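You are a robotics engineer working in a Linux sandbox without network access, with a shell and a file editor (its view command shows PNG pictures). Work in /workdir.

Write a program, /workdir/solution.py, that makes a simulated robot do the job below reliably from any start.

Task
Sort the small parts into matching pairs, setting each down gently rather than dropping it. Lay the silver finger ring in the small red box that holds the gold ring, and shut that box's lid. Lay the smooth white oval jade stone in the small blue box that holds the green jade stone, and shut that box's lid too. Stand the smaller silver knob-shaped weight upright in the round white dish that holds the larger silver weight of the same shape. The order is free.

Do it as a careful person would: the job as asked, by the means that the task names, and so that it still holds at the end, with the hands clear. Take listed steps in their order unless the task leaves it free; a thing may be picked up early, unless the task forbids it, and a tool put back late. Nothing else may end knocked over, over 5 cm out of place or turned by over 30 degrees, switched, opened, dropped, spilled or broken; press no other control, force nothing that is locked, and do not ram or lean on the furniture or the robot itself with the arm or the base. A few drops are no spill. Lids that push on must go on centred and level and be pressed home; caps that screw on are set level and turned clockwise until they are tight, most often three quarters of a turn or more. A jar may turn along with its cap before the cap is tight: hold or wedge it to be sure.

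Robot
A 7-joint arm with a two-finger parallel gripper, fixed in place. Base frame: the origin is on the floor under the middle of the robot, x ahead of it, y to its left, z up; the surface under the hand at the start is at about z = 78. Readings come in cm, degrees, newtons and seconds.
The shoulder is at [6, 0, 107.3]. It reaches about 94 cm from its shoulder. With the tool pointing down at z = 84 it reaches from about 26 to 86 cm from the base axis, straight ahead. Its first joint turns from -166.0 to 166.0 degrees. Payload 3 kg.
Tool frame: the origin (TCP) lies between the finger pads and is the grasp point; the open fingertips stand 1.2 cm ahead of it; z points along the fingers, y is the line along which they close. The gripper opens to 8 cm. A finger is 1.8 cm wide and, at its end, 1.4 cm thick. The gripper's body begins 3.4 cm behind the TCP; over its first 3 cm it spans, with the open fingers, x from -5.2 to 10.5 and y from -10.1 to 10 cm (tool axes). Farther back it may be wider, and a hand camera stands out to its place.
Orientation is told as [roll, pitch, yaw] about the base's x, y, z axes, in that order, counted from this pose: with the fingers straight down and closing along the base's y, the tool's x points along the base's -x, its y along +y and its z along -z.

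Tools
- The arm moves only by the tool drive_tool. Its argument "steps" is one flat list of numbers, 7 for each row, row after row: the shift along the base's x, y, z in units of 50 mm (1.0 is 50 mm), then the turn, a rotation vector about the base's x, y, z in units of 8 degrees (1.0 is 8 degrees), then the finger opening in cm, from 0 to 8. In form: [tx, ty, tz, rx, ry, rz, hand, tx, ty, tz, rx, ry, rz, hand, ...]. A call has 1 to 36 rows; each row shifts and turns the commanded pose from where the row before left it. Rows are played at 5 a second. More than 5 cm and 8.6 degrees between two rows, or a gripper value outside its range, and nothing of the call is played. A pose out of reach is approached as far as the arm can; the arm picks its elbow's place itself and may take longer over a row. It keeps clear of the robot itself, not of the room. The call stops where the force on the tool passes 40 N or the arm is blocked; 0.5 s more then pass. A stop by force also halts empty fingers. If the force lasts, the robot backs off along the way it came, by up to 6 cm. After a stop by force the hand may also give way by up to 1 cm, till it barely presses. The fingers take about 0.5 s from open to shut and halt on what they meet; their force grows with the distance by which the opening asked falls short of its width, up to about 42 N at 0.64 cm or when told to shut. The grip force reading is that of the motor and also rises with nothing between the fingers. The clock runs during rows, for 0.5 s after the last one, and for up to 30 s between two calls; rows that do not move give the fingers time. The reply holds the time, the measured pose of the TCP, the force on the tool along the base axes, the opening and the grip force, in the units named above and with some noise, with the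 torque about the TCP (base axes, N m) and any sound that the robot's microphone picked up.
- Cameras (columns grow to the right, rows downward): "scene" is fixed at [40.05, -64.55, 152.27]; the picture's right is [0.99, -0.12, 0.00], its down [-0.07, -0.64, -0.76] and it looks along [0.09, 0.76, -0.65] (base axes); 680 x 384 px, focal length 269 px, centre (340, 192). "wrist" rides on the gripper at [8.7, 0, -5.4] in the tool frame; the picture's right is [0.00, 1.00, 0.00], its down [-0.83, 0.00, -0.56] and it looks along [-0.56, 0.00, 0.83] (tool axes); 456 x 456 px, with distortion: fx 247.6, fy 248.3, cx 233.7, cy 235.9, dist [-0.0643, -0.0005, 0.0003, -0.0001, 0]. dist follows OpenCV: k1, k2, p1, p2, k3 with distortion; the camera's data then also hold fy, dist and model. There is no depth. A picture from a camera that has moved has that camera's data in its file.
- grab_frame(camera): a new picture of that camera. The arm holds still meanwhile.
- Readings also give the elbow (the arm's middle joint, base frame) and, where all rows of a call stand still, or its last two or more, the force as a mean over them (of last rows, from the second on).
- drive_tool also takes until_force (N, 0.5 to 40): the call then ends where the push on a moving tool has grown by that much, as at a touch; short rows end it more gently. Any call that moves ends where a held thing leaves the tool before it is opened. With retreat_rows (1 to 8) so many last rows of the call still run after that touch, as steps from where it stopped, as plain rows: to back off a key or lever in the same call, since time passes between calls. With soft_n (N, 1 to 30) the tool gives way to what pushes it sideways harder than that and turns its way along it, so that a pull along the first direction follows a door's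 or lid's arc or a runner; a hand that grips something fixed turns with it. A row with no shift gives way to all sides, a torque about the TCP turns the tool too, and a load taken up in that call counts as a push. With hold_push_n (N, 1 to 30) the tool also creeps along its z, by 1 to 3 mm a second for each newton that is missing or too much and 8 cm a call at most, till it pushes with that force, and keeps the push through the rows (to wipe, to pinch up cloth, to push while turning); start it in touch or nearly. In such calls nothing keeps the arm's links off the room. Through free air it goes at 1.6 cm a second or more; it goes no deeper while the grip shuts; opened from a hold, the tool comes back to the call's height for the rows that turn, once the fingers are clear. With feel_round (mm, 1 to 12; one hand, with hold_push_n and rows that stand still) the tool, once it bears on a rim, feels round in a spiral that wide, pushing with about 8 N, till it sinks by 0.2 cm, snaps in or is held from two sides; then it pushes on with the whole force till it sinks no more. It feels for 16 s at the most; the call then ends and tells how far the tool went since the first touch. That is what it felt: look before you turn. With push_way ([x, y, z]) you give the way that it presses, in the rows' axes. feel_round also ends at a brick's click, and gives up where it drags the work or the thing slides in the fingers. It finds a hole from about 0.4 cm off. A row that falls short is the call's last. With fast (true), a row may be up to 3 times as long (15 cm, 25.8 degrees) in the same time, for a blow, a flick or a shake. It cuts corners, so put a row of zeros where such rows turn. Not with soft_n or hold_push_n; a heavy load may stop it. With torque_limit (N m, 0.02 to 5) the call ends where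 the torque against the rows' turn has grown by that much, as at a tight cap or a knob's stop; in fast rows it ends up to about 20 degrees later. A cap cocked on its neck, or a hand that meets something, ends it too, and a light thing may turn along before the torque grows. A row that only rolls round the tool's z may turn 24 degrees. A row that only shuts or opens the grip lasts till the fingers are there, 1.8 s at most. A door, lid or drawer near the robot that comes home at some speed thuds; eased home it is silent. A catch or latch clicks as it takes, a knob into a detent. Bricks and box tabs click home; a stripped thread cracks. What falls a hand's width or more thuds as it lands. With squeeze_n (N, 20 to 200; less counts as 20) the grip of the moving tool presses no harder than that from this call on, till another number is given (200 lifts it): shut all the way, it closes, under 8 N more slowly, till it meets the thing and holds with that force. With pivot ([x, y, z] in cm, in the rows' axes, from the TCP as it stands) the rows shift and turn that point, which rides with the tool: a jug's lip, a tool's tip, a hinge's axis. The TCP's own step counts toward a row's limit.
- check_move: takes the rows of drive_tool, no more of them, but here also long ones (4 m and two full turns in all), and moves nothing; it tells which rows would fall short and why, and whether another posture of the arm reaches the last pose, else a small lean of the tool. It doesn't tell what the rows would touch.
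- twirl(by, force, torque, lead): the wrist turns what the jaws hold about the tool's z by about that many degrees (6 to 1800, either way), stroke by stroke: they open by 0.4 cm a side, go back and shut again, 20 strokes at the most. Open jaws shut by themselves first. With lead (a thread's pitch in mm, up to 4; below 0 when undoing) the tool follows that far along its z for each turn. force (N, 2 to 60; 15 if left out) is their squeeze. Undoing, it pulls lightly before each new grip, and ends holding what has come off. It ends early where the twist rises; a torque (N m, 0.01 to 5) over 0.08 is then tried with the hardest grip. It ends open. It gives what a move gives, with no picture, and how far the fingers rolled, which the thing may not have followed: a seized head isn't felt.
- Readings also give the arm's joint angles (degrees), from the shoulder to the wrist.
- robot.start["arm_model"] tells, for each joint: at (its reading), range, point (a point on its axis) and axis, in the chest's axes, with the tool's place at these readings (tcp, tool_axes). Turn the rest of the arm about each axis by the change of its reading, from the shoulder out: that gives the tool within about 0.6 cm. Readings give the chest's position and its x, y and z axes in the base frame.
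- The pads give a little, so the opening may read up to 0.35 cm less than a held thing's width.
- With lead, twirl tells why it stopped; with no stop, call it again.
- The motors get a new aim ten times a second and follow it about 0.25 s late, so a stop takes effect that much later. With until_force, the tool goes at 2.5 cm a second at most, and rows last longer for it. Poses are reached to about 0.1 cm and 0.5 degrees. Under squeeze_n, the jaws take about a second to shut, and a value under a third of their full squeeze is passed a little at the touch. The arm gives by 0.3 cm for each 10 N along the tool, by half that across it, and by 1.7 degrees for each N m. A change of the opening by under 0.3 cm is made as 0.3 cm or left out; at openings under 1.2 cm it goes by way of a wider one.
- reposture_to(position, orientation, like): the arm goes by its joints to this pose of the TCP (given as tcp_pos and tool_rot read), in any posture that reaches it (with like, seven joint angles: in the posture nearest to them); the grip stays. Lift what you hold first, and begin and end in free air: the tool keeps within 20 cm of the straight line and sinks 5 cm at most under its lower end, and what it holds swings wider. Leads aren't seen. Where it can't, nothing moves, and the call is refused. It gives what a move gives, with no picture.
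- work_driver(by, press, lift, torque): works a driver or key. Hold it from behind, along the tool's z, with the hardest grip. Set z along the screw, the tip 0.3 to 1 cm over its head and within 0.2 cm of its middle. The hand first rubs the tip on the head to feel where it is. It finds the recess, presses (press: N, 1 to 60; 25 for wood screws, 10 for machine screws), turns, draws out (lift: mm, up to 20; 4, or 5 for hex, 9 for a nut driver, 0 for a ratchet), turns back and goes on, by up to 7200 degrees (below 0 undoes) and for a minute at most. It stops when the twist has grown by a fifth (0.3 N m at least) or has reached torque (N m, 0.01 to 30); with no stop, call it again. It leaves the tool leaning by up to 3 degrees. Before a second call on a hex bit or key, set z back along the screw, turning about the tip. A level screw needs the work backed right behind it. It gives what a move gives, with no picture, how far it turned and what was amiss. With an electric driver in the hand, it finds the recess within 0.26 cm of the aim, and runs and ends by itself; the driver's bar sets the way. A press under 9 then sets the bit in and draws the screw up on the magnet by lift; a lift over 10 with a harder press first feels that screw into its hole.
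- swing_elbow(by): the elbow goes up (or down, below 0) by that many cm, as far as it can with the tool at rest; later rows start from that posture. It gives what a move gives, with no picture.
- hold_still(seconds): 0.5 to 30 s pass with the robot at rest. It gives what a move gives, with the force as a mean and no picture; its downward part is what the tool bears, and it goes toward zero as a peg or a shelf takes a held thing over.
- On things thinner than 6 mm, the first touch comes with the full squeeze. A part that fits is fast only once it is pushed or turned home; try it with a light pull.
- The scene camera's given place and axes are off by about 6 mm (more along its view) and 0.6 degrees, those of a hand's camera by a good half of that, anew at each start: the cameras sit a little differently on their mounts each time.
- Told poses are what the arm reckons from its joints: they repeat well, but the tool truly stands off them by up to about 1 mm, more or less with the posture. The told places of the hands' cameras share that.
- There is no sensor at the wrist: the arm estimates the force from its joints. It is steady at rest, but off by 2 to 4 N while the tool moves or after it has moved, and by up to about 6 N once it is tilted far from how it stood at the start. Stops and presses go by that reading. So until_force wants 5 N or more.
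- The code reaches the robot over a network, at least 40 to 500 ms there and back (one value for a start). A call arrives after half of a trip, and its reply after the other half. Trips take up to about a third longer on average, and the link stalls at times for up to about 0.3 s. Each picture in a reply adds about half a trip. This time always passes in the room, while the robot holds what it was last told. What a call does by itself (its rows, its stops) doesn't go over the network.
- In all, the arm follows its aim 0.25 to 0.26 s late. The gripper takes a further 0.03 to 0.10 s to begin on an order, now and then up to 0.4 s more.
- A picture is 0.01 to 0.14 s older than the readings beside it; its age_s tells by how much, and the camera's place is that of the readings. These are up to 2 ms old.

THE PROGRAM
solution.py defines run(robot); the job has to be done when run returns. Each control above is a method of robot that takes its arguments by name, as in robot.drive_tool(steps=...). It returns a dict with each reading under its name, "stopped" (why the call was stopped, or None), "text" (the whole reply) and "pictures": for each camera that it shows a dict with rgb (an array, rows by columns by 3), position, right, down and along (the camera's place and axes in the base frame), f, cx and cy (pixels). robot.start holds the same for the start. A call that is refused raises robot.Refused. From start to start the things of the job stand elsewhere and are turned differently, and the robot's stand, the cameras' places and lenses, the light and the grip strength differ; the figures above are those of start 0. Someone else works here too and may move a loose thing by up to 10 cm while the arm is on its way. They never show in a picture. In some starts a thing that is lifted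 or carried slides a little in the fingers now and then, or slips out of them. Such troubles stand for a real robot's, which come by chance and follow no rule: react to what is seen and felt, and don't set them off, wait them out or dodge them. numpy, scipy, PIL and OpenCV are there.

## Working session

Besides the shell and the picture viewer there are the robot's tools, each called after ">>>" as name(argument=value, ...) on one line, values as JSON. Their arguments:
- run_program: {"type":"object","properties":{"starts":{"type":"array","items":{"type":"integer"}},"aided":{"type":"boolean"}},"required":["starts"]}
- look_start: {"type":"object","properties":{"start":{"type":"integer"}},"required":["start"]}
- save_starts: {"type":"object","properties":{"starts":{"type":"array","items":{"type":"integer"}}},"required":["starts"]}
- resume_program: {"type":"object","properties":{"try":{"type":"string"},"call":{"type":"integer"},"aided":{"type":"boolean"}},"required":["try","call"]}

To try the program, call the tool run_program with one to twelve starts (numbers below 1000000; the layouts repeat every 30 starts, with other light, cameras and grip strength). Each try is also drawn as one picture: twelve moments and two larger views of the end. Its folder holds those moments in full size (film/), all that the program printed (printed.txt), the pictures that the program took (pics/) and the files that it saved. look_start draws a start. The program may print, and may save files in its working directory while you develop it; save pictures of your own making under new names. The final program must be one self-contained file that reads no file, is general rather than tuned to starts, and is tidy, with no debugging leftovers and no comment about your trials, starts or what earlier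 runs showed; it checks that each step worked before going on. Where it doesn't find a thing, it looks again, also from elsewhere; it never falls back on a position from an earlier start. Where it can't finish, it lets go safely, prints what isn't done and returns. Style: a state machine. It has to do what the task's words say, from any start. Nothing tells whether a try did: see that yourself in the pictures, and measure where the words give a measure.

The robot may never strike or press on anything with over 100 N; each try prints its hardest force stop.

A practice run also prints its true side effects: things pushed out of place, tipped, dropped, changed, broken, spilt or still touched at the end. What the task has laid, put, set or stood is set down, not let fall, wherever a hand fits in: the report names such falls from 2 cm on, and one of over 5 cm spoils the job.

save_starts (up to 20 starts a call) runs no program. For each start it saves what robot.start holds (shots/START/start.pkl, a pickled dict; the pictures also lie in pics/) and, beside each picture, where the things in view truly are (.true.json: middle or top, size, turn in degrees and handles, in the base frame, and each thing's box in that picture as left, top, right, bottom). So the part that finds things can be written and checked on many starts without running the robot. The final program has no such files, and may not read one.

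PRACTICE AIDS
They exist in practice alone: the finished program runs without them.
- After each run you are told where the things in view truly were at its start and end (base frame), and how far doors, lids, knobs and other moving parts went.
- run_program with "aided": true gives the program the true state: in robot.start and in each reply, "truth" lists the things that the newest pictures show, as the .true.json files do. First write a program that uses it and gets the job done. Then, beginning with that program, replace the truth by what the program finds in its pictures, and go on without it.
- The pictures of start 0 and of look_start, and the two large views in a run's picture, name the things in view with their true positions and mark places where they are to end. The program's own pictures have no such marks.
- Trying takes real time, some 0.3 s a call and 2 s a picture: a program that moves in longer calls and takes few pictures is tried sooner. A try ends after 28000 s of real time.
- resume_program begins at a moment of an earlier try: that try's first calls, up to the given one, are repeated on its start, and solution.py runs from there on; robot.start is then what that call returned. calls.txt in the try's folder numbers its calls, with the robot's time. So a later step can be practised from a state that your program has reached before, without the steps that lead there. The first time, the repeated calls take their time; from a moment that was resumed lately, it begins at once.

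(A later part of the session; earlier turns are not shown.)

```bash
cd /workdir && cat src/f_*.py
```

```text
# ---------------------------------------------------------------- planning

# Clearances that are tried, and what it costs to go without each.
FINGER_MARGINS, FINGER_COSTS = np.array([0.1, 0.2, 0.3, 0.5, 0.8]), np.array([np.inf, 3, 1.5, 0.7, 0.3])
BODY_MARGINS, BODY_COSTS = np.array([0.6, 1.2, 1.8, 2.8, 5.2]), np.array([np.inf, 3, 2, 1.2, 0.5])
BODY_HEADROOM = np.array([0.35, 0.7, 1.1, 1.5, 1.5])
CRUISE = TABLE + 15          # the tool's height on its way, clear of the open lids
CLOSE_LOOK = 5.0             # the last picture is taken this far above a goal
TIP_GAP = 0.08               # between the fingertips and the ground in a grasp
DETOUR = 30                  # the cost of setting a part down on the way and taking it anew
LEANS = (0, 5, 10, 15, 20, 25, -10, -15, -20, -25, -30, -35, -40, -45)


class Relief:
    """Height maps of a cloud of points, one for each margin by which it is grown sideways."""

    def __init__(self, points, cell, margins):
        points = points if len(points) else TABLE * UP[None]
        self.cell, self.corner = cell, points[:, :2].min(0) - margins[-1] - 1
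        cells = np.round((points[:, :2] - self.corner) / cell).astype(int)
        top = np.full(cells.max(0) + int((margins[-1] + 1) / cell), TABLE, np.float32)
        np.maximum.at(top, tuple(cells.T), points[:, 2].astype(np.float32))
        self.size = top.shape
        self.maps = np.stack([cv2.dilate(top, disk(margin / cell)).ravel() for margin in margins])

    def lowest(self, underside, positions, yaw):
        """Per position and margin, the lowest tool height at which `underside` stays above the map."""
        middles = ((np.asarray(positions)[:, :2] - self.corner) / self.cell + 0.5).astype(np.float32)
        offsets = (underside @ turn("z", yaw).T / self.cell).astype(np.float32)
        x, y = (np.clip(middles[:, k, None] + offsets[:, k], 0, self.size[k] - 1).astype(int) for k in (0, 1))
        return (self.maps.take(x * self.size[1] + y, axis=1) - underside[:, 2].astype(np.float32)).max(2).T


def underside(points, lean, cell):
    """The lowest of the tool-frame points in each cell of the ground, with the tool at yaw 0."""
    points = points @ tool_axes(0, lean).T
    cells = np.floor(points[:, :2] / cell).astype(int) @ [1, 1000]
    order = np.lexsort((points[:, 2] - 0.01 * np.abs(points[:, :2]).sum(1), cells))
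    return points[order[np.unique(cells[order], return_index=True)[1]]]


@functools.lru_cache(maxsize=None)
def body_underside(lean):
    return underside(HAND_BODY, lean, 1.0)


@functools.lru_cache(maxsize=None)
def finger_underside(lean, opening):
    return underside(np.vstack(fingers(opening, 0.15)), lean, 0.25)


@functools.lru_cache(maxsize=None)
def gap_underside(lean, opening):
    return underside(block((-0.9, 0.9), (-opening / 2, opening / 2), (-0.7, 1.2), 0.15), lean, 0.25)


def tip_depth(lean):
    """How far the fingertips' lowest edge lies below the TCP."""
    return 1.2 * np.cos(np.radians(lean)) + 0.9 * abs(np.sin(np.radians(lean)))


def pad_span(lean, bite):
    """The pads' level section `bite` above their lowest edge: how far its middle lies ahead of the TCP, its length."""
    sin, cos = abs(np.sin(np.radians(lean))), np.cos(np.radians(lean))
    length = min(bite / max(sin, 0.01), 1.8) / cos
    return np.sign(lean) * (1.2 * sin - 0.9 * cos - bite * sin / cos + length / 2), length


def settling(part, tool):
    """By how much the closing jaws would turn the part: an oval stone lines up with them, unless taken by its ends."""
    askew = skew(part.pose, tool)
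    return askew if part.shape.smooth and abs(askew) < 60 else 0


def righting(shape, turned):
    """The change of lean that brings a held part upright, if it points this far off the tool's heading."""
    return shape.tilt * round(heading(turned)[0]) * (abs(heading(turned)[1]) < 0.14)


def likeness(poses, other):
    """How much (0 to 1) equally turned tool poses are like another; half a turn leaves the fingers as they were."""
    turned = 0.6 * ramp(abs(skew(poses[0], other)), 50, 0) + 0.4 * ramp(np.abs(poses[0] - other)[3:].sum(), 50, 0)
    return turned * (np.linalg.norm((poses - other)[:, :3], axis=1) < 3)


@dataclass(order=True)
class Plan:
    cost: float
    pose: np.ndarray = field(compare=False)
    opening: float = field(compare=False, default=0.0)
    width: float = field(compare=False, default=0.0)            # of what the jaws are to close on
    shift: np.ndarray = field(compare=False, default=None)      # of the part, if the tool is only to slide it


class Planner:
    """Chooses tool poses and routes in the scene as it stands, for a tool that is now at `start`."""

    def __init__(self, scene, start, without=()):
        self.scene, self.start, self.points = scene, start, scene.points(without)
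        self.fine, self.coarse = Relief(self.points, 0.1, FINGER_MARGINS), Relief(self.points, 0.3, BODY_MARGINS)
        self.others = Relief(scene.points(without=scene.parts), 0.1, [0.1])
        self.shadows, self.litter = Relief(scene.shadows, 0.5, [1.0]), Relief(scene.litter, 0.1, [0.1, 0.4])
        self.towers = cKDTree(scene.fixtures[scene.fixtures[:, 2] > TOWERING, :2])

    def arm_cost(self, poses):
        """Cost of the posture and of the forearm being close to something tall."""
        gap = self.towers.query(forearm_plan(poses), distance_upper_bound=11)[0].min(0)
        return strain(poses) + 30 * ramp(gap, 11, 6) ** 2

    def hand_cost(self, poses):
        """Cost of the arm, of the hand's body being close to things and of past misses, for equally turned poses."""
        body = body_underside(round(poses[0, 4]))
        tight = poses[:, 2:3] < self.coarse.lowest(body, poses, poses[0, 3]) + BODY_HEADROOM
        doubtful = poses[:, 2] < self.shadows.lowest(body, poses, poses[0, 3])[:, 0]
        effort = 0.003 * abs(poses[0, 3] - self.start[3]) + 0.05 * abs(poses[0, 4])
        overhead = np.minimum(strain(poses * [1, 1, 0, 1, 1] + [0, 0, CRUISE, 0, 0]), 4)
        awkward = np.maximum(self.arm_cost(poses), overhead)
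        repeats = sum(likeness(poses, miss) for miss in self.scene.misses)
        return awkward + np.where(tight, BODY_COSTS, 0).sum(1) + 2.5 * doubtful + effort + 8 * repeats

    def finger_cost(self, poses, opening):
        """Cost of the fingers being close to things, or of anything but a part lying between them."""
        def touches(relief, shape):
            return poses[:, 2:3] < relief.lowest(shape(round(poses[0, 4]), round(opening, 1)), poses, poses[0, 3])

        littered = touches(self.litter, finger_underside) | touches(self.litter, gap_underside)
        tight = touches(self.fine, finger_underside) | touches(self.others, gap_underside)
        return np.where(tight, FINGER_COSTS, 0).sum(1) + littered @ [12, 3]

    def grasp(self, part, lean, grip):
        """The best way to take the part at this lean and with this one of its grips."""
        best, shape, (level, tips, grip_cost) = Plan(np.inf, None), part.shape, grip
        middle, length = pad_span(lean, level - tips - TIP_GAP)
        middle -= 0.25 * shape.smooth * np.sign(lean) * ramp(abs(lean), 8, 18)
        offsets = lattice(np.array([0, -0.25, 0.25]) * ramp(length, 1.3, 1.8), [0, -0.15, 0.15], [0])
        hold_cost = grip_cost + (2 + 2 * shape.smooth) * max(1.8 - length, 0) + np.abs(offsets) @ [2, 2, 0]
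        offsets += [-middle, 0, tips + TIP_GAP + tip_depth(lean)]
        for angle, awkwardness in shape.grip_turns:
            poses = np.tile(tool_pose(part.pose, part.pose[3] + angle, lean), (len(offsets), 1))
            poses[:, :3] = placed(offsets, poses[0])
            squirts = abs(lean) > 17 and abs(settling(part, poses[0])) > 17
            costs = awkwardness + hold_cost + 6 * squirts + self.hand_cost(poses)
            width = shape.width(angle)
            for spare in (0.5, 0.7, 1.1, 1.8) if costs.min() < best.cost else ():
                total = costs + self.finger_cost(poses, width + spare)
                best = min(best, Plan(total.min(), poses[total.argmin()], round(width + spare, 1), width))
        return best

    def roomier(self, part):
        """The pose to which the part had best be slid: one that the hand fits round, with nothing on the way."""
        best, shape = Plan(np.inf, part.pose), part.shape
        around = np.vstack([self.points, self.scene.litter])
        around = around[(spacing(around, part.pose) < 10) & (around[:, 2] > part.pose[2] + 0.3), :2]
        spots = placed(block((-4, 4), (-4, 4), (0, 0), 0.5), part.pose)
        room = np.minimum(cKDTree(around).query(np.linspace(part.pose[:3], spots, 12)[..., :2])[0], 3.5)
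        costs = 0.15 * spacing(spots, part.pose) + 2 * self.scene.drop_risk(spots, None) - 2 * room[-1]
        costs[room.min(0) < min(room[0, 0], 1.6) - 0.1] = np.inf
        for lean, (angle, awkwardness) in itertools.product((0, 15, -15, 25, -25), shape.grip_turns):
            total = costs + awkwardness + 0.05 * abs(lean)
            hopeful, yaw = total < best.cost, part.pose[3] + angle
            if hopeful.any():
                poses = np.tile(tool_pose(part.pose, yaw, lean), (hopeful.sum(), 1))
                seat = (TIP_GAP + tip_depth(lean)) * UP - pad_span(lean, shape.level)[0] * heading(yaw)
                poses[:, :3] = spots[hopeful] + seat
                total = total[hopeful] + self.hand_cost(poses) + self.finger_cost(poses, shape.width(angle) + 0.7)
                best = min(best, Plan(total.min(), np.append(spots[hopeful][total.argmin()], part.pose[3])))
        return best.pose

    def slide(self, part):
        """The best way to slide the part to a roomier place under the shut fingertips, which press behind its top."""
        shift = (self.roomier(part) - part.pose)[:3]
        top = raised(part.pose, part.points()[:, 2].max())[:3] - 0.25 * shift / max(np.linalg.norm(shift), 1)
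        best = Plan(np.inf, None, shift=shift)
        for yaw, lean in itertools.product(range(0, 360, 15), (0, 15, 25, -15, -25)):
            first = tool_pose(top - tool_axes(yaw, lean) @ [0.9 * np.sign(lean), 0, 1.2], yaw, lean)
            way = first + np.linspace(0, [*shift, 0, 0], 5) + [0, 0, 0.15, 0, 0]
            best = min(best, Plan((self.hand_cost(way) + self.finger_cost(way, 0)).max(), first, shift=shift))
        return best

    def release(self, holder, load, lean, level):
        """The best pose for letting go of `load` in the holder; `level` asks that it stands on the floor."""
        best, width = Plan(np.inf, None), np.ptp(load[:, 1])
        part, hand = underside(load, lean, 0.25), finger_underside(lean, round(width + 0.45, 1))
        resting = holder.pose[2] + FLOOR - part[:, 2].min()
        ticks = np.arange(-2.4, 2.41, 0.15)
        spots = placed(lattice(ticks, ticks, [0]), holder.pose)
        for angle in np.arange(0, 360, 7.5):
            poses = np.tile(tool_pose(raised(holder.pose, resting), holder.pose[3] + angle, lean), (len(spots), 1))
            poses[:, :2] = spots[:, :2] - (part.mean(0) @ turn("z", poses[0, 3]).T)[:2]
            if self.hand_cost(poses[::61] + [0, 0, 1.2, 0, 0]).min() >= best.cost:
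                continue
            alone = self.fine.lowest(part, poses, poses[0, 3])
            fits = alone[:, 0] < resting + (0.05 if level else 1.0)
            if not fits.any():
                continue
            poses, alone = poses[fits], alone[fits]
            heights = np.maximum(alone, self.fine.lowest(hand, poses, poses[0, 3]))
            drops = heights - resting
            costs = np.append(np.cumsum(FINGER_COSTS[:0:-1])[::-1], 0) + 3 * drops + 2 * (alone[:, :1] - resting)
            costs[drops > (0.05 if level else 1.25)] = np.inf
            poses[:, 2] = heights[np.arange(len(poses)), costs.argmin(1)] + 0.15
            total = costs.min(1) + 0.05 * spacing(poses, holder.pose)
            if total.min() < best.cost:
                poses, total = poses[total < best.cost], total[total < best.cost]
                total += self.hand_cost(poses)
                best = min(best, Plan(total.min(), poses[total.argmin()]))
        return best

    def park(self, load, lean, turned=None):
        """The best pose for setting `load` down on a bare spot, with room round it for the next grasp.

        A weight that stays on its side, `turned` off the tool's heading, needs room for a steep lean along it.
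        """
        best, part, spots = Plan(np.inf, None), underside(load, lean, 0.25), self.scene.bare
        spots = spots[self.coarse.lowest(np.zeros((1, 3)), spots, 0)[:, -2] <= TABLE]
        crowding = (self.coarse.lowest(6 * heading(np.arange(0, 360, 30)), spots, 0) > TABLE + 1.5).sum(1)
        remoteness = 0.1 * np.abs(spacing(spots, SHOULDER) - 55) + 0.05 * spacing(spots, self.start)
        for yaw in np.arange(-300, 330, 15) if len(spots) else ():
            poses = np.tile([0, 0, TABLE - part[:, 2].min(), yaw, lean], (len(spots), 1))
            poses[:, :2] = spots[:, :2]
            total = self.hand_cost(poses) + crowding + remoteness
            if turned is not None and total.min() < best.cost:
                grasps = [poses * [1, 1, 0, 1, 0] + [0, 0, TABLE + 1.55, turned + half, steep]
                          for half, steep in ((0, min(LEANS)), (-180, max(LEANS)), (180, max(LEANS)))]
                total += np.minimum(np.min([self.hand_cost(grasp) for grasp in grasps], axis=0), DETOUR)
            best = min(best, Plan(total.min(), poses[total.argmin()]))
        return best

    def lid_push(self, box):
        """The best pose for the shut fingers to start pushing the box's lid from."""
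        best = Plan(np.inf, None)
        for angle, lean in itertools.product(range(0, 360, 15), (0, 10, 20, -10, -20)):
            path = lid_path(box, tool_pose(box.pose, box.pose[3] + angle, lean))
            facing = 1 - np.sin(np.radians(angle))
            cost = self.hand_cost(path[:1])[0] + self.finger_cost(path[:1], 0)[0] + self.arm_cost(path).max()
            best = min(best, Plan(cost + 0.6 * facing + 5 * np.isinf(self.hand_cost(path).max()), path[0]))
        return best

    def vantage(self, point, used):
        """A pose for looking down on the point, with the camera away from the places `used` before."""
        best = Plan(np.inf, None)
        for yaw, lean, offset in itertools.product(range(0, 360, 15), (0, -15, 15), (3, 7, 12, 18)):
            camera = raised(point, CRUISE)[:3] - offset * heading(yaw)
            pose = tool_pose(raised(camera - tool_axes(yaw, lean) @ CAMERA_SEAT, CRUISE), yaw, lean)
            stale = sum(max(0, 9 - spacing(camera, other)) for other in used)
            best = min(best, Plan(self.hand_cost(pose[None])[0] + 0.15 * offset + stale, pose))
        return best

    def route(self, goal, holder=None):
        """The poses to go through from the start to the goal at cruising height, with a part if it is for a holder."""
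        start, best = self.start, (np.inf, None)
        middle = (start + goal) / 2
        outward, aside = heading(azimuth(middle)), heading(azimuth(SHOULDER + (goal - start)[:3]) + 90)
        spots = [start[:3], goal[:3]]
        spots += [end[:3] + shift * outward for end in (start, middle, goal) for shift in (8, -8, -18)]
        spots += [middle[:3] + shift * aside for shift in (-14, -7, 7, 14) if holder]
        routes = [[goal]] + [[np.append(spot, start[3:]), np.append(spot, goal[3:]), goal] for spot in spots]
        for stops in routes:
            ends = [start, *stops]
            poses = np.vstack([between(a, b, 3, 12) for a, b in zip(ends, ends[1:])])
            lowest = np.vstack([self.coarse.lowest(body_underside(5 * round(pose[4] / 5)), [pose], pose[3])
                                for pose in poses])
            tight = np.where(poses[:, 2:3] < lowest + BODY_HEADROOM, np.minimum(BODY_COSTS, 100), 0).sum(1)
            risk = self.scene.drop_risk(poses, holder).sum() if holder else 0
            awkward = min(self.arm_cost(poses).max(), 40)
            cost = tight.max() + 0.2 * tight.sum() + awkward + 0.05 * len(poses) + 0.5 * risk
            best = min(best, (cost, stops), key=lambda option: option[0])
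        if best[0] > 100:
            raise Setback("there is no free way")
        return best[1]


def lid_path(box, tool):
    """Poses, turned like `tool`, that lead the shut fingertips along the arc of the lid's back."""
    corners = block((-0.9, 0.9), (-1.4, 1.4), (1.2, 1.2), COARSE) @ tool_axes(tool[3] - box.pose[3], tool[4]).T
    leading = corners[np.argmin(corners[:, 1] + corners[:, 2])] * [0, 1, 1]
    arc = [turn("x", -angle) @ [0, -6.0, LID_TOP] + HINGE for angle in span(min(box.shape.tilt, 90), 4, 5)]
    behind = turn("x", -box.shape.tilt) @ [0, -8.6, 0.95] + HINGE
    start = [0, behind[1] + 0.9, arc[0][2]] if box.shape.tilt > 75 else arc[0] + UP
    positions = placed(np.array([start, *arc]) - leading, box.pose)
    return np.column_stack([positions, np.tile(tool[3:], (len(positions), 1))])
```

```bash
cd /workdir && cat src/g_*.py
```

```text
# ---------------------------------------------------------------- the job

MAX_SETBACKS = 8      # for each pairing
MAX_SLIDES = 4
ROUTINE = 8           # the cost of taking and laying a part with nothing in the way
PAD_GIVE = 0.3        # the opening reads this much less than a held stone's width
SLIDE_PRESS = 0.3     # the tool is aimed this far below its first touch, which makes a few newtons
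NEAR_BASE = 33        # the tool's distance from the shoulder while the bench is not yet known


class Sorter:
    """The state machine. Each state is a method that returns the next state, or None at the end."""

    def __init__(self, robot):
        self.arm, self.scene = Arm(robot), Scene()
        self.surveys = 0
        self.job = None              # the pairing at hand
        self.plan = None             # the one that the hand last set out on
        self.lean = 0                # of the tool when it took the held part ...
        self.turned = 0              # ... and how far that part points off the tool's heading

    def run(self):
        state = self.survey
        while state:
            try:
                state = state()
            except (Setback, ValueError, LookupError, cv2.error) as setback:
                print(f"{state.__name__}: {setback}")
                state = self.after_setback(state)

    def after_setback(self, state):
        if state == self.finish:
            return None
        if self.job is None:
            return self.survey if self.surveys < 2 else self.choose if state == self.survey else self.finish
        self.job.setbacks += 1
        if self.job.setbacks < MAX_SETBACKS + 3:
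            return self.recover
        return self.choose if self.arm.load is None and state != self.choose else self.finish

    # ------------------------------------------------------------ states

    def survey(self):
        """Finds the bench, then looks it over from its edge and from above."""
        arm, scene = self.arm, self.scene
        self.surveys += 1
        self.withdraw()
        bearing, views = np.clip(azimuth(arm.pose), -65, 65), []
        for offset in (-35, 0, 35):
            self.swing_to(bearing + offset)
            views.append(arm.look())
        scene.edge = bench_edge(views)
        self.swing_to(azimuth(self.edge_stations(-22)[0]))
        front = self.look_from(self.edge_stations(-22))
        calibrate(views + front, arm.mount)
        if not all([scene.find(holder, front) for holder in scene.holders]):
            front = self.look_from(self.edge_stations(-66)[::-1])
            for holder in scene.holders:
                scene.find(holder, front)
        scene.note_fixtures(front)
        above = self.look_from_above(23, 0)
        calibrate(views + front + above, arm.mount)
        scene.note_bare_spots(front + above)
        self.take_stock(front + above)
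        return self.choose

    def choose(self):
        """Takes up the pairing that is easiest now; shutting a lid often clears the way for another."""
        jobs = [job for job in self.scene.pairings if not job.done and job.setbacks < MAX_SETBACKS]
        if not jobs:
            return self.finish
        self.job = min(jobs, key=lambda job: (not job.inside, self.difficulty(job) + 4 * job.setbacks))
        if self.job.holder.pose is None or (self.job.part.pose is None and not self.job.inside):
            return self.seek
        return self.shut if self.job.inside else self.reach

    def seek(self):
        """Searches widely round the place where the part was lost, or else the bench from other places each time."""
        job, planner = self.job, self.planner()
        if job.lost_at is None:
            views = self.look_from_above(*((16, 35), (28, -35), (10, 0))[job.setbacks % 3])
        else:
            spots, job.lost_at = job.lost_at[:3] + 13 * heading(np.arange(0, 360, 45)), None
            views = [self.look_at(spot, []) for spot in spots if planner.vantage(spot, []).cost < 20]
        self.take_stock(views)
        for thing in (job.holder, job.part):
            if thing.pose is None:
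                raise Setback(f"the {thing.name} is not to be seen")
        return self.choose

    def reach(self):
        plan = self.approach(self.job.part, lambda: self.plan_pick(self.job))
        return self.pick if plan.shift is None else self.slide

    def slide(self):
        """Presses lightly on the part and slides it to where the fingers fit round it."""
        arm, part, plan = self.arm, self.job.part, self.plan
        self.job.slides += 1
        arm.move(raised(plan.pose, plan.pose[2] + 1.5), pace=1.0)
        if not arm.feel(raised(plan.pose, plan.pose[2] - 0.8), pace=0.15) or arm.pose[2] > plan.pose[2] + 0.5:
            raise Setback(f"the fingertips did not land on the {part.name}")
        pressed = raised(plan.pose, arm.pose[2] - SLIDE_PRESS)
        arm.move(pressed, pressed + [*plan.shift, 0, 0], pace=0.4)
        arm.rise(CRUISE)
        arm.grip(8)
        part.pose[:3] += plan.shift
        return self.reach

    def pick(self):
        arm, job, part, plan = self.arm, self.job, self.job.part, self.plan
        if not self.straddle(part, plan.pose):
            raise Setback(f"the fingers met something beside the {part.name}")
        arm.grip(0)
        if not part.shape.slimmest < arm.width < plan.width + 0.2:
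            arm.grip(plan.opening)
            raise Setback(f"the jaws did not close on the {part.name} alone")
        job.inside, job.fell, job.lost_at = False, False, None
        self.lean, self.turned = round(plan.pose[4]), wrapped(part.pose[3] - plan.pose[3])
        arm.load, part.pose = held_points(part, arm.pose, arm.width), None
        arm.rise(CRUISE)
        self.check_load()
        return self.place

    def place(self):
        arm, job = self.arm, self.job
        if job.part.shape.tilt or self.plan_place(job, arm.load, self.lean).pose is None:
            return self.park
        plan = self.approach(job.holder, lambda: self.plan_place(job, arm.load, self.lean))
        touched = arm.feel(plan.pose - [0, 0, 0 if job.has_lid else 0.7, 0, 0], pace=0.25)
        self.check_load()
        if touched and arm.pose[2] > plan.pose[2] + 1.0:
            raise Setback(f"the {job.part.name} met something above the {job.holder.name}")
        self.let_go()
        return self.verify

    def verify(self):
        """Looks into the holder for the part, and round it if it is not there; one that fell in is laid anew."""
        job, used = self.job, []
        for _ in range(3):
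            view = self.look_at(job.holder.pose, used)
            if self.locate(job.holder, view) and self.holds_part(view):
                job.inside = not job.part.shape.tilt
                anew = job.inside and job.fell and self.plan_pick(job).cost < DETOUR
                return self.reach if anew else self.choose
        if job.lost_at is None:
            job.lost_at = job.holder.pose
        raise Setback(f"the {job.part.name} is not in the {job.holder.name}")

    def shut(self):
        """Pushes the lid over from behind and presses it until the catch clicks."""
        arm, box = self.arm, self.job.holder
        self.job.part.pose = self.job.mate.pose = None
        plan = self.approach(box, lambda: self.planner().lid_push(box))
        path, clicks = lid_path(box, plan.pose), arm.clicks
        if arm.feel(path[0], pace=0.5):
            raise Setback(f"the fingers met something behind the {box.name}")
        arm.feel(*path[1:], force=10, pace=0.5)
        for force in (14, 22, 30):
            if arm.clicks == clicks and spacing(arm.pose, path[-1]) < 1:
                arm.feel(raised(path[-1], path[-1][2] - 2), force=force, pace=0.1)
        latched = arm.clicks > clicks
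        arm.rise(CRUISE)
        arm.grip(8)
        self.locate(box, self.look_at(box.pose, []), box.shapes)
        if box.shape.tilt > 0 or not latched:
            raise Setback(f"the lid of the {box.name} is not home")
        self.job.shut = True
        return self.choose

    def recover(self):
        """Gets clear after a setback and works out what has become of the part."""
        arm, job, part = self.arm, self.job, self.job.part
        slipped = arm.load is not None and arm.width < part.shape.slimmest
        place = arm.pose if slipped else part.pose
        if slipped:
            arm.load, job.fell = None, place[2] > TABLE + 5
        elif self.plan:
            self.scene.misses.append(self.plan.pose)
        self.plan = None
        arm.rise(CRUISE)
        if arm.load is None and abs(arm.reading["joint angles"][2]) > 60:      # the elbow is stuck out sideways
            self.withdraw()
        if arm.load is not None:
            return self.place if job.setbacks % 2 and job.holder.pose is not None else self.park
        if job.inside or place is None or self.look_around(part, place, 3):
            return self.choose
        job.lost_at = place
        return self.choose if job.holder.pose is None or spacing(place, job.holder.pose) > NEAR else self.verify

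    def park(self):
        """Sets the held part down where it is easy to take anew; a fallen weight is stood up on the way."""
        arm, part = self.arm, self.job.part
        plan = self.plan_righting(part.shape, arm.load, self.lean, self.turned)
        if plan.pose is None:
            plan = self.planner().park(arm.load, self.lean, self.turned if part.shape.tilt else None)
        self.hover(part, plan)
        if arm.feel(raised(plan.pose, plan.pose[2] + 2), force=8, pace=0.5):
            self.scene.bare = self.scene.bare[spacing(self.scene.bare, plan.pose) > 5]
            raise Setback("the hand met something above the bench")
        arm.feel(raised(plan.pose, plan.pose[2] - 0.7), pace=0.25)
        self.let_go()
        self.job.setbacks += 1
        self.look_around(part, plan.pose)
        return self.choose

    def finish(self):
        for job in self.scene.pairings:
            if not job.inside:
                print(f"Not done: the {job.part.name} is not in the {job.holder.name}.")
            elif job.fell:
                print(f"Not done gently: the {job.part.name} fell into the {job.holder.name}, where no hand fits.")
            if job.has_lid and not job.shut:
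                print(f"Not done: the {job.holder.name} is not shut.")
        if self.arm.load is not None:
            self.arm.feel(raised(self.arm.pose, TABLE))
            self.let_go()
        self.arm.rise(CRUISE + 4)

    # ------------------------------------------------------------ looking

    def station(self, along, depth, yaw, lean):
        edge = self.scene.edge
        return tool_pose(placed([along, depth, 21], edge), edge[3] + 90 + yaw, lean)

    def withdraw(self):
        """Brings the tool close to the base, where the room is sure to be free, and the elbow up."""
        arm, bearing = self.arm, min(azimuth(self.arm.pose), POST - 18)
        arm.rise(CRUISE + 6)
        arm.move(np.array([*raised(SHOULDER, arm.pose[2]) + NEAR_BASE * heading(bearing), *arm.pose[3:]]))
        self.swing_to(bearing)

    def swing_to(self, bearing):
        """Goes round the robot's own base."""
        start = azimuth(self.arm.pose)
        for yaw in np.linspace(start, bearing, 2 + int(abs(bearing - start) / 36))[1:]:
            self.arm.reposture(tool_pose(raised(SHOULDER, TABLE + 34) + NEAR_BASE * heading(yaw), yaw, 5))

    def edge_stations(self, first):
        """A row of places over the bench's front edge, where nothing stands."""
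        depth = max(0, NEAR_BASE - spacing(self.scene.edge, SHOULDER))
        stations = [self.station(along, depth, 0, 10) for along in np.arange(first, 70.0)]
        return [pose for pose in stations
                if abs(azimuth(pose)) < POST and np.linalg.norm(posture(pose)[0] - SHOULDER) < 66][::11]

    def look_from(self, stations):
        views = []
        for pose in stations:
            with contextlib.suppress(Setback):
                self.arm.reposture(pose)
                views.append(self.arm.look())
        return views

    def look_from_above(self, depth, yaw):
        """Pictures from a row of places over the stretch of bench that the holders stand on."""
        known = [self.scene.on_bench(holder.pose)[0] for holder in self.scene.holders if holder.pose is not None]
        if not known:
            raise Setback("neither the boxes nor the dish are to be seen")
        self.arm.grip(8)
        views, planner = [], self.planner()
        for index, along in enumerate(span(max(known) + 4, min(known), 11)):
            options = [self.station(along, depth - back, yaw + 25 * (-1) ** index, -15) for back in (0, 5, 10, 15)]
            options = [pose for pose in options if planner.hand_cost(pose[None])[0] < 2]
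            if options:
                self.travel(options[0])
                views.append(self.arm.look())
        return views

    def take_stock(self, views):
        """Searches the pictures for whatever is still missing, and takes a close look at each likely part."""
        scene = self.scene

        def shows_mate(job):
            showing = [] if job.holder.pose is None else nearest_views(job.holder.shape, views, job.holder.pose)
            return any(scene.find_inside(job.mate, job.holder, view) for view in showing)

        for job in scene.pairings:
            if (job.holder.pose is None or not (job.inside or shows_mate(job))) and scene.find(job.holder, views):
                shows_mate(job)
        for part in [job.part for job in scene.pairings if not job.inside and job.part.pose is None]:
            tried = []
            for merit, pose, _ in scene.sightings(part, views, part.looks()):
                if merit < 0.35 or len(tried) == 4 or part.pose is not None:
                    break
                if all(spacing(pose, other) > 5 for other in tried) and self.planner().vantage(pose, []).cost < 20:
                    tried.append(pose)
                    with contextlib.suppress(Setback):
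                        self.look_around(part, pose, 3 if merit > 0.8 else 2)

    def look_at(self, point, used):
        plan = self.planner().vantage(point[:3], used)
        if plan.pose is None:
            raise Setback("there is no place to look from")
        if self.arm.load is None:
            self.arm.rise(CRUISE)
            self.arm.grip(8)
        self.travel(plan.pose)
        view = self.arm.look()
        used.append(view.origin)
        return view

    def look_around(self, thing, point, most=4):
        """Searches for the thing near the point, from two or more sides; True if it is found."""
        thing.pose, used = None, []
        views = [self.look_at(point, used)]
        while thing.pose is None and len(views) < most:
            views.append(self.look_at(point, used))
            any_way = thing in self.scene.parts or len(views) == most
            self.scene.find(thing, views, point, thing.looks() if any_way else None)
        return thing.pose is not None

    def find_mate(self, view):
        """Finds the holder's first occupant, from other sides too if the picture does not show it."""
        job, used = self.job, [view.origin]
        while not self.scene.find_inside(job.mate, job.holder, view) and len(used) < 3:
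            view = self.look_at(job.holder.pose, used)

    def holds_part(self, view):
        """Whether the picture shows the part in its holder; the two weights look alike, so both must show."""
        job, scene = self.job, self.scene
        paired = scene.find_inside(job.mate, job.holder, view)
        if job.has_lid:
            return scene.find_inside(job.part, job.holder, view)
        return paired and scene.find_inside(job.part, job.holder, view.without([job.mate]))

    def locate(self, thing, view, shapes=None):
        """Updates the thing's pose; False if the arm had to go and look for it."""
        if self.scene.refit(thing, [view], shapes):
            return True
        if not self.look_around(thing, thing.pose):
            raise Setback(f"the {thing.name} is gone")
        return False

    # ------------------------------------------------------------ planning and moving

    def planner(self):
        return Planner(self.scene, self.arm.pose)

    def difficulty(self, job):
        if job.inside or job.holder.pose is None or job.part.pose is None:
            return 0 if job.inside else 1000
        return min(self.plan_pick(job).cost, 500) + (0 if job.has_lid else 12)

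    def plan_pick(self, job):
        """The best first step in taking the part: a grasp, or a slide that makes a much better one possible."""
        part, here, direct = job.part, job.part.pose, self.plan_grasp(job)
        if job.slides >= MAX_SLIDES or direct.cost <= ROUTINE + part.shape.slide_cost:
            return direct
        slide = Planner(self.scene, self.arm.pose, without=[part]).slide(part)
        part.pose = here + [*slide.shift, 0]
        slide.cost += part.shape.slide_cost + self.plan_grasp(job).cost
        part.pose = here
        return min(direct, slide)

    def plan_grasp(self, job):
        """The grasp that is best together with the set-down that follows from it."""
        planner, part, best, easiest = self.planner(), job.part, Plan(np.inf, None), np.inf
        for grasp in sorted(planner.grasp(part, lean, grip) for lean in LEANS for grip in part.shape.grips):
            if grasp.pose is not None and (part.shape.tilt or easiest > DETOUR or grasp.cost + easiest - 1 < best.cost):
                load, lean = held_points(part, grasp.pose), round(grasp.pose[4])
                if part.shape.tilt:
                    after = self.plan_righting(part.shape, load, lean, part.pose[3] - grasp.pose[3], planner).cost
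                else:
                    after = self.plan_place(job, load, lean, planner).cost
                if after == np.inf:
                    after = DETOUR + planner.park(load, lean).cost
                easiest = min(easiest, after)
                best = min(best, replace(grasp, cost=grasp.cost + after))
        return best

    def plan_righting(self, shape, load, lean, turned, planner=None):
        """Stands a fallen weight on the bench; let go of up to 20 degrees short of upright, it settles on its foot."""
        planner, swing, plans = planner or self.planner(), righting(shape, turned), [Plan(np.inf, None)]
        for short, cost in ((20, 2), (15, 0)) if swing else ():
            plans.append(planner.park(load, round(lean + swing - np.sign(swing) * short)))
            plans[-1].cost += cost
        return min(plans)

    def plan_place(self, job, load, lean, planner=None):
        """A flat part may be let go of a little tilted; the weight keeps the lean it was taken with."""
        planner = planner or self.planner()
        plans = []
        for other in {lean, 5 * round(lean / 10), 5} if job.has_lid else {lean, lean + int(np.sign(lean)) * 5}:
            plans.append(planner.release(job.holder, load, other, level=not job.has_lid))
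            plans[-1].cost += 0.1 * abs(other - lean)
        return min(plans)

    def travel(self, goal):
        if self.arm.pose[2] < CRUISE - 0.5:
            self.arm.rise(CRUISE)
        self.arm.cruise(*self.planner().route(goal, None if self.arm.load is None else self.job.holder))

    def hover(self, thing, plan):
        if plan.pose is None:
            raise Setback(f"there is no room for the hand at the {thing.name}")
        self.plan = plan
        self.travel(raised(plan.pose, CRUISE))

    def approach(self, thing, make_plan):
        """Brings the tool to just above the planned pose, making sure on the way that the thing has not moved."""
        arm, doubted = self.arm, None
        for _ in range(6):
            self.hover(thing, make_plan())
            view = arm.look()
            if not self.locate(thing, view):
                continue
            if arm.load is not None:
                self.find_mate(view)
            elif thing is self.job.part:
                self.scene.note_surroundings(thing, view)
            plan = make_plan()
            self.hover(thing, plan)
            if arm.load is None:
                arm.grip(plan.opening)
            if arm.feel(raised(plan.pose, min(plan.pose[2] + CLOSE_LOOK, CRUISE)), force=8, pace=0.5):
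                raise Setback(f"the hand met something above the {thing.name}")
            found_again = doubted is not None and spacing(doubted, thing.pose) < 0.4
            if found_again or self.scene.still_there(thing, arm.look()):
                return plan
            doubted = thing.pose
        raise Setback(f"the {thing.name} does not hold still")

    def straddle(self, part, goal):
        """Lowers the open fingers round the part; False if something is in their way."""
        arm = self.arm
        if part.shape.grips[0][1] > 0:
            return not (arm.feel(goal) and arm.feel(goal))          # the joints' friction can pass for a touch
        arm.move(raised(goal, goal[2] + 1.8), pace=1.0)
        arm.feel(raised(goal, goal[2] - 0.8), pace=0.15)        # a flat part: feel for the ground beside it
        ground = arm.pose[2] - tip_depth(goal[4])
        if ground > max(part.pose[2], TABLE + FLOOR) + 0.2:
            return False
        part.pose[2] = min(ground, TABLE + FLOOR)
        arm.move(raised(goal, arm.pose[2] + TIP_GAP))
        return True

    def check_load(self):
        if self.arm.width < self.job.part.shape.slimmest:
            raise Setback(f"the {self.job.part.name} has slipped out")

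    def let_go(self):
        self.arm.grip(self.arm.width + 0.7)
        self.arm.load = None
        self.arm.rise(CRUISE)


def held_points(part, tool, opening=0.0):
    """The part's points in the tool frame; an oval stone turns toward the jaws' line as far as their opening tells."""
    options = [(placed(part.shape.surface, part.pose - [0, 0, 0, turned]) - tool[:3]) @ tool_axes(*tool[3:])
               for turned in span(0, settling(part, tool), 4)]
    points = min(options, key=lambda points: abs(np.ptp(points[:, 1]) - PAD_GIVE - opening))
    return points - [0, (points[:, 1].min() + points[:, 1].max()) / 2, 0]


def run(robot):
    Sorter(robot).run()
```

```bash
cd /workdir && cat src/d_*.py src/e_*.py
```

```text
# ---------------------------------------------------------------- the arm

SQUEEZE = 20
MOST_TURN = 8.5     # in one row
POST = 113          # the azimuth at which the arm would meet the post on its stand
UPPER_ARM, FOREARM, FOREARM_KINK, WRIST_OFFSET, FLANGE = 32.66, 39.28, np.radians(12.1), 8.8, 20.7


def posture(poses):
    """At the tool poses, with the elbow up: where the wrist is, and its twist off mid-range."""
    poses = np.atleast_2d(poses)
    lean, ahead = np.radians(poses[:, 4:]), heading(poses[:, 3])
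    along, front = ahead * np.sin(lean) - UP * np.cos(lean), ahead * np.cos(lean) + UP * np.sin(lean)
    side = np.cross(front, along)
    wrist = flange = poses[:, :3] - FLANGE * along - SHOULDER
    for _ in range(3):
        reach = np.linalg.norm(wrist, axis=1, keepdims=True)
        bend = np.arccos(np.clip((reach ** 2 + FOREARM ** 2 - UPPER_ARM ** 2) / (2 * FOREARM * reach), -1, 1))
        outward = heading(azimuth(wrist + SHOULDER))
        steepest = np.arctan2(-along[:, 2:], (along * outward).sum(1, keepdims=True)) - 0.12     # the wrist never flips
        slope = np.minimum(bend + FOREARM_KINK - np.arcsin(wrist[:, 2:] / reach), steepest)
        forearm = outward * np.cos(slope) - UP * np.sin(slope)
        twist = np.arctan2(-(forearm * side).sum(1), (forearm * front).sum(1))[:, None]
        wrist = flange - WRIST_OFFSET * (front * np.cos(twist) - side * np.sin(twist))
    return wrist + SHOULDER, wrapped(np.degrees(twist[:, 0]), poses[:, 3] - azimuth(poses)) - 45


def strain(poses):
    """Cost of the arm's posture at the tool poses; infinite where it cannot take them."""
    wrist, twist = posture(poses)
    reach, twist = np.linalg.norm(wrist - SHOULDER, axis=1), np.abs(twist)
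    swing = 20 * ramp(reach, 68, 62)           # a bent arm gains twist by swinging its elbow
    possible = (reach < 71.5) & (twist < 162 + swing) & (spacing(poses, SHOULDER) > 25) & (azimuth(poses) < POST)
    return np.where(possible, 1.5 * np.maximum(reach - 70.4, 0) + 0.08 * np.maximum(twist - 150, 0), np.inf)


def forearm_plan(poses):
    """Points (x, y) within the forearm's outer half at each of the tool poses; it bulges out to the left."""
    wrist = posture(poses)[0]
    outward, left = heading(azimuth(wrist)), heading(azimuth(wrist) + 90)
    return np.array([wrist - back * outward + aside * left for back in (0, 6, 12) for aside in (0, 6)])[..., :2]


def tool_pose(position, yaw, lean=0.0):
    """A tool pose with the yaw counted the way the wrist can turn to it."""
    twist = posture([*position[:3], yaw, lean])[1][0]
    return np.array([*position[:3], yaw + wrapped(twist) - twist, lean])


def raised(pose, height):
    return np.array([*pose[:2], height, *pose[3:]])


def between(a, b, shift, angle):
    """The poses after a on the way to b, at most `shift` and `angle` apart."""
    count = max(1, np.linalg.norm((b - a)[:3]) / shift, np.linalg.norm((b - a)[3:]) / angle)
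    return np.linspace(a, b, int(np.ceil(count)) + 1)[1:]


class Arm:
    def __init__(self, robot):
        self.robot, self.reading = robot, robot.start
        self.mount = np.zeros(6)
        self.opening = 8.0          # as last commanded
        self.load = None            # points of the held part in the tool frame
        self.clicks = 0
        self._adopt_reading()

    def _adopt_reading(self):
        """Takes the measured pose as the one that the next rows start from."""
        position = self.reading["tcp_pos"]
        self.axes = turn("xyz", self.reading["tool_rot"]) @ tool_axes(0, 0)
        yaw = np.degrees(np.arctan2(-self.axes[0, 1], self.axes[1, 1]))
        yaw = wrapped(yaw, azimuth(position) - self.reading["joint angles"][6])
        self.pose = np.array([*position, yaw, np.degrees(np.arcsin(self.axes[:, 2] @ heading(yaw)))])

    @property
    def width(self):
        return self.reading["gripper_width"]

    def _call(self, control, **arguments):
        try:
            self.reading = control(**arguments)
        except self.robot.Refused as refusal:
            raise Setback(f"the robot refused: {refusal}") from refusal
        self.clicks += "click" in self.reading["text"]

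    def _play(self, poses, **options):
        """Drives through the poses; False if the robot stopped before the last."""
        for first in range(0, len(poses), 36):
            rows, position, axes = [], self.pose[:3], self.axes
            for pose in poses[first:first + 36]:
                spin = turn_between(axes, tool_axes(*pose[3:]))
                spin /= max(1, np.linalg.norm(spin) / MOST_TURN)
                rows += [*(pose[:3] - position) / 5, *spin / 8, self.opening]
                position, axes = pose[:3], Rotation.from_rotvec(spin, degrees=True).as_matrix() @ axes
            self._call(self.robot.drive_tool, steps=[float(value) for value in rows], squeeze_n=SQUEEZE, **options)
            self._adopt_reading()
            askew = np.linalg.norm(turn_between(self.axes, tool_axes(*pose[3:])))
            if self.reading["stopped"] or np.linalg.norm(position - self.pose[:3]) > 0.6 or askew > 4:
                return False
            self.pose += 0.6 * (pose - self.pose)       # each move ends a little off at random
            self.axes = tool_axes(*self.pose[3:])
        return True

    def _through(self, goals, pace, angle=7.0):
        ends = [self.pose, *goals]
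        return np.vstack([between(a, b, pace, angle) for a, b in zip(ends, ends[1:])])

    def move(self, *goals, pace=3.0):
        """Moves through the goals, `pace` cm a row."""
        if not self._play(self._through(goals, pace)):
            raise Setback(self.reading["stopped"] or "the arm fell short of its goal")

    def feel(self, *goals, force=6, pace=0.3):
        """Moves through the goals until the tool meets something; True if it did."""
        return not self._play(self._through(goals, pace), until_force=force)

    def rise(self, height):
        """Goes straight up, after a touch too."""
        if self.pose[2] < height - 2:
            self._play(self._through([raised(self.pose, self.pose[2] + 2)], 0.7))
            if np.linalg.norm(self.pose[:3] - self.reading["tcp_pos"]) > 0.2:
                self._adopt_reading()
        if self.pose[2] < height:
            self.move(raised(self.pose, height), pace=2.0)

    def grip(self, opening):
        if opening != self.opening:
            self.opening = float(np.clip(opening, 0, 8))
            self._play([self.pose] * 2)

    def reposture(self, goal):
        """Goes to a nearby goal in free air: by the joints, which keeps the elbow up, or else straight."""
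        like = np.array(self.reading["joint angles"])
        like[::2] = azimuth(goal), 0, 0, azimuth(goal) - goal[3]
        try:
            self._call(self.robot.reposture_to, position=goal[:3].tolist(), like=like.tolist(),
                       orientation=[0.0, -float(goal[4]), float(wrapped(goal[3]))])
            self._adopt_reading()
        except Setback:
            self.move(goal)

    def cruise(self, *goals):
        """Makes a long move in legs, undoing the sideways drift of the elbow, which would shorten the reach."""
        for goal in self._through(goals, 22, 90):
            self.move(goal, pace=3.0 if self.load is None else 2.0)
            if abs(self.reading["joint angles"][2]) > 22 and abs(posture(goal)[1][0]) < 145:
                self._call(self.robot.swing_elbow, by=15)

    def look(self):
        picture = self.robot.grab_frame(camera="wrist")["pictures"]["wrist"]
        return View(picture, self.width, self.mount, self.load)


# ---------------------------------------------------------------- the scene

NEAR = 16                   # a thing that has been moved is searched for this far around
TOWERING = TABLE + 17       # the top of what reaches this height is out of the camera's sight


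def bench_edge(views):
    """The bench's front edge as a pose: its point nearest to the shoulder, x along it and y into the bench."""
    distances, along = np.arange(15, 65, 0.5), np.arange(-45, 46, 3.0)
    line = lattice(along, distances, [0]).reshape(len(along), -1, 3)
    foot, best = np.array([*SHOULDER[:2], TABLE]), (-np.inf, None)
    shades = [np.where(view.clear, np.log(view.smooth.mean(2) + 0.05), np.nan) for view in views]
    for yaw in np.arange(-180, 180):
        points = placed(line, [*foot, yaw])
        shade = np.vstack([sample(layer, view.project(points)) for view, layer in zip(views, shades)])
        rises = np.nansum(np.tanh(shade[:, 2:] - shade[:, :-2]), axis=0)
        if rises.max() > best[0]:
            best = rises.max(), np.array([*foot + distances[rises.argmax() + 1] * heading(yaw + 90), yaw])
    return best[1]


def stereo_points(views):
    """Points in space from a row of equally turned pictures, each checked against both its neighbours."""
    matcher = cv2.StereoSGBM_create(0, 192, 5, P1=200, P2=1600, disp12MaxDiff=1, uniquenessRatio=10,
                                    speckleWindowSize=60, speckleRange=2, mode=cv2.STEREO_SGBM_MODE_HH)
    focal, (rows, columns) = views[0].focal[0], views[0].clear.shape
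    right = views[-1].origin - views[0].origin
    right *= np.sign(right @ views[0].axes[:, 0]) / np.linalg.norm(right)
    down = np.cross(views[0].axes[:, 2], right)
    v, u = np.indices((rows, columns))[..., None]
    rays = ((u - columns / 2) * right + (v - rows / 2) * down) / focal + np.cross(right, down)
    pixels = [view.project(view.origin + rays) for view in views]
    greys = [np.clip(200 * np.sqrt(np.nan_to_num(sample(view.smooth, uv)).mean(2)), 0, 255).astype(np.uint8)
             for view, uv in zip(views, pixels)]

    def nearness(i, j):
        base = (views[j].origin - views[i].origin) @ right
        flip = 1 if base > 0 else -1
        pair = [np.pad(greys[k][:, ::flip], ((0, 0), (192, 0))) for k in (i, j)]
        return matcher.compute(*pair)[:, 192:][:, ::flip] / 16 / abs(base)

    points = [np.empty((0, 3))]
    for i in range(1, len(views) - 1):
        a, b = nearness(i, i - 1), nearness(i, i + 1)
        textured = cv2.blur(np.abs(cv2.Sobel(greys[i], cv2.CV_32F, 1, 0)), (3, 3)) > 20
        good = (a > 2) & (np.abs(a - b) < 0.2) & textured & np.isfinite(sample(views[i].paint("any"), pixels[i]))
        points.append(views[i].origin + rays[good] * (2 * focal / (a + b)[good])[:, None])
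    return np.vstack(points)


def black_points(views, edge):
    """Points of the large bodies on the bench that are black from everywhere, and so too dark for stereo."""
    size = 161, 40, 19
    points = placed(lattice(*map(np.arange, size)) + [-80, 0, 4], edge).reshape(size[0], -1, 3)
    black = np.array([sample(view.paint("black"), view.project(points)) for view in views])
    bodies, _ = label((((black > 0.5).sum(0) >= 2) & ~(black < 0.5).any(0)).reshape(size))
    solid = np.isin(bodies, [body for body in np.unique(bodies[..., 0]) if body and (bodies == body).sum() > 150])
    core = cv2.erode(solid.any(2).astype(np.uint8), disk(4)) > 0
    solid[core] = True
    return points.reshape(*size, 3)[solid]


@dataclass(eq=False)
class Pairing:
    """One part of the job: `part` goes into `holder`, beside its `mate`."""
    part: Thing
    holder: Thing
    mate: Thing
    has_lid: bool = True
    inside: bool = False
    shut: bool = False
    setbacks: int = 0
    slides: int = 0
    fell: bool = False              # the part has slipped out from some height
    lost_at: np.ndarray = None      # where it went missing, until that place has been searched

    @property
    def done(self):
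        return self.inside and (self.shut or not self.has_lid)


class Scene:
    """What is known of the bench."""

    def __init__(self):
        def box(name, paint):
            return Thing(name, [box_shape(paint, angle) for angle in (LID_OPEN, 0, 80, 55, 25)])

        self.pairings = [
            Pairing(Thing("white jade", [jade_shape((3.2, 1.9, 1.1), "white", 0.02)]),
                    box("blue box", "blue"), Thing("green jade", [jade_shape((3.0, 2.2, 1.0), "green", 0.15)])),
            Pairing(Thing("silver ring", [ring_shape("silver", "sapphire")]),
                    box("red box", "red"), Thing("gold ring", [ring_shape("gold", "green")])),
            Pairing(Thing("small weight", [weight_shape(1.0), fallen_weight_shape()]),
                    Thing("white dish", [dish_shape()]), Thing("large weight", [weight_shape(1.24)]), has_lid=False)]
        self.holders = [pairing.holder for pairing in self.pairings]
        self.parts = [pairing.part for pairing in self.pairings]
        self.tray = Thing("tray", [tray_shape()])
        self.things = self.holders + self.parts + [pairing.mate for pairing in self.pairings] + [self.tray]
        self.edge = None
        self.fixtures = np.empty((0, 3))
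        self.shadows = np.empty((0, 3))      # space beside black bodies that may or may not be taken
        self.litter = np.empty((0, 3))       # small things round the part that was last looked at
        self.bare = np.empty((0, 3))         # spots where a part could be set down
        self.misses = []                     # tool poses that did not work out
        self.untouched = []                  # pictures from before anything was taken up

    def on_bench(self, points):
        """Points in the frame of the bench's edge."""
        return (np.asarray(points)[..., :3] - self.edge[:3]) @ turn("z", self.edge[3])

    def points(self, without=()):
        things = [thing for thing in self.things if thing.pose is not None and thing not in without]
        return np.vstack([self.fixtures] + [thing.points() for thing in things])

    def drop_risk(self, points, holder):
        """How bad it would be to lose a part above each of the points, on its way to the holder."""
        wrong = [other.pose for other in self.holders if other is not holder and other.pose is not None]
        return ramp(self.on_bench(points)[:, 1], 14, 2) + sum(2 * ramp(spacing(points, pose), 10, 5) for pose in wrong)

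    def note_fixtures(self, views):
        """Keeps everything tall that is not one of the holders."""
        def tall(points):
            near = (self.on_bench(points)[:, 1] > 0) & (spacing(points, SHOULDER) < 110)
            return points[near & (points[:, 2] > TABLE + 2)]

        self.shadows = tall(black_points(views, self.edge))
        self.fixtures = np.vstack([tall(stereo_points(views)), self.shadows[self.shadows[:, 2] > TOWERING]])
        self.fixtures[self.fixtures[:, 2] > TOWERING, 2] = TABLE + 50
        for holder in self.holders:
            if holder.pose is not None:
                self._single_out(holder)

    def _single_out(self, thing):
        """Drops the points that belong to the thing from the fixtures."""
        tree, margin = cKDTree(thing.points()), 1.2 if thing in self.parts else 2.5
        self.fixtures, self.shadows = (points[tree.query(points, distance_upper_bound=margin)[0] > margin]
                                       for points in (self.fixtures, self.shadows))

    def note_surroundings(self, part, view):
        """Keeps the tray round a stone, and whatever is coloured or dark next to the part."""
        if part.shape.smooth:
            shape = self.tray.shapes[0]
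            fits = [tray_fit(shape, view, part.pose, self.edge[3] + off) for off in span(-6, 6, 1)]
            self._accept(self.tray, [(score / shape.least, pose, shape) for score, pose in fits])
        view = view.without([part, *self.holders])
        spots = block((-8, 8), (-8, 8), (0.5, 0.5)).reshape(161, 161, 3) + part.pose[:3]
        patches = (sample(view.paint("litter"), view.project(spots)) > 0.5).astype(np.uint8)
        self.litter = spots[cv2.morphologyEx(patches, cv2.MORPH_OPEN, disk(3)) > 0] + 0.7 * UP

    def note_bare_spots(self, views):
        """Keeps the pictures, and the places that look blank in most of those that show them."""
        self.untouched = views
        spots = placed(lattice(span(-60, 60, 3), span(9, 33, 3), [0]), self.edge)
        patches = spots[:, None] + block((-3, 3), (-3, 3), (0, 0), 0.3)
        contrast = np.array([np.ptp(sample(view.paint("shade"), view.project(patches)), axis=1) for view in views])
        self.bare = spots[(contrast < 0.3).sum(0) > (contrast > 0.3).sum(0)]

    def ground(self, point):
        """Height of what a part at the point lies on."""
        tray = self.tray.pose
        on_tray = tray is not None and (np.abs((point[:3] - tray[:3]) @ turn("z", tray[3]))[:2] < TRAY_HALF).all()
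        return TABLE + FLOOR * on_tray

    def _may_lie(self, thing, spots):
        fine = (self.on_bench(spots)[:, 1] > -1) & (spacing(spots, SHOULDER) < 93)
        for other in self.holders + self.parts:
            if other is not thing and other.pose is not None:
                fine &= spacing(spots, other.pose) > other.shape.radius
        return fine

    def sightings(self, thing, views, shapes, near=None):
        """Where the thing seems to be, anywhere or close to a point: (merit, pose, shape), the best first."""
        def allowed(spots):
            return self._may_lie(thing, spots) & (True if near is None else spacing(spots, near) < NEAR)

        def is_new(score, pose, shape):
            before = nearest_views(shape, self.untouched, pose)
            return score > shape.least and (not before or fit(shape, before, pose, 0.4, 0)[0] < 0.3 * score)

        def ground(spot):
            return TABLE + FLOOR / 2 if shapes[0].smooth else self.ground(spot)     # a stone may be on or off its tray

        finds = [(score / shape.least, pose, shape) for shape in shapes
                 for score, pose in search(shape, views, ground, allowed)
                 if allowed(pose[None])[0] and (not (thing in self.parts and shape.tilt) or is_new(score, pose, shape))]
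        return sorted(finds, key=lambda find: -find[0])

    def _accept(self, thing, finds):
        merit, pose, shape = max(finds, key=lambda find: find[0], default=(0, None, None))
        if merit >= 1:
            thing.pose, thing.shape = pose, shape
        return merit >= 1

    def find(self, thing, views, near=None, shapes=None):
        """Searches the pictures for the thing, as it last looked unless `shapes` are given."""
        if not self._accept(thing, self.sightings(thing, views, shapes or [thing.shape or thing.shapes[0]], near)):
            return False
        if thing in self.parts:
            views = nearest_views(thing.shape, views, thing.pose) or views
            self.note_surroundings(thing, views[0])
            thing.pose[2] = self.ground(thing.pose)
            self.refit(thing, views)
        self._single_out(thing)
        return True

    def refit(self, thing, views, shapes=None):
        """Fits the thing anew about where it was; less proof is asked for where it has stayed in place."""
        fits = [(*fit(shape, views, thing.pose, 1.2, 30), shape) for shape in shapes or [thing.shape]]
        return self._accept(thing, [(score / shape.least * (1.5 if spacing(pose, thing.pose) < 0.4 else 1), pose, shape)
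                                    for score, pose, shape in fits])

    def still_there(self, thing, view):
        score, pose = fit(thing.shape, [view], thing.pose, 1.0, 0)
        return score > 0.6 * thing.shape.least and spacing(pose, thing.pose) < 0.75

    def find_inside(self, thing, holder, view):
        """Searches the holder's floor for the thing."""
        finds = []
        for shape in thing.shapes:
            tint = 0 if thing in self.parts else shape.tint
            shape = replace(shape, ground=holder.shape.paint or "any", tint=tint, least=0.17)
            score, pose = fit(shape, [view], holder.pose + [0, 0, FLOOR, 0], 2.3)
            finds.append((score / shape.least, pose, shape))
        return self._accept(thing, finds)
```

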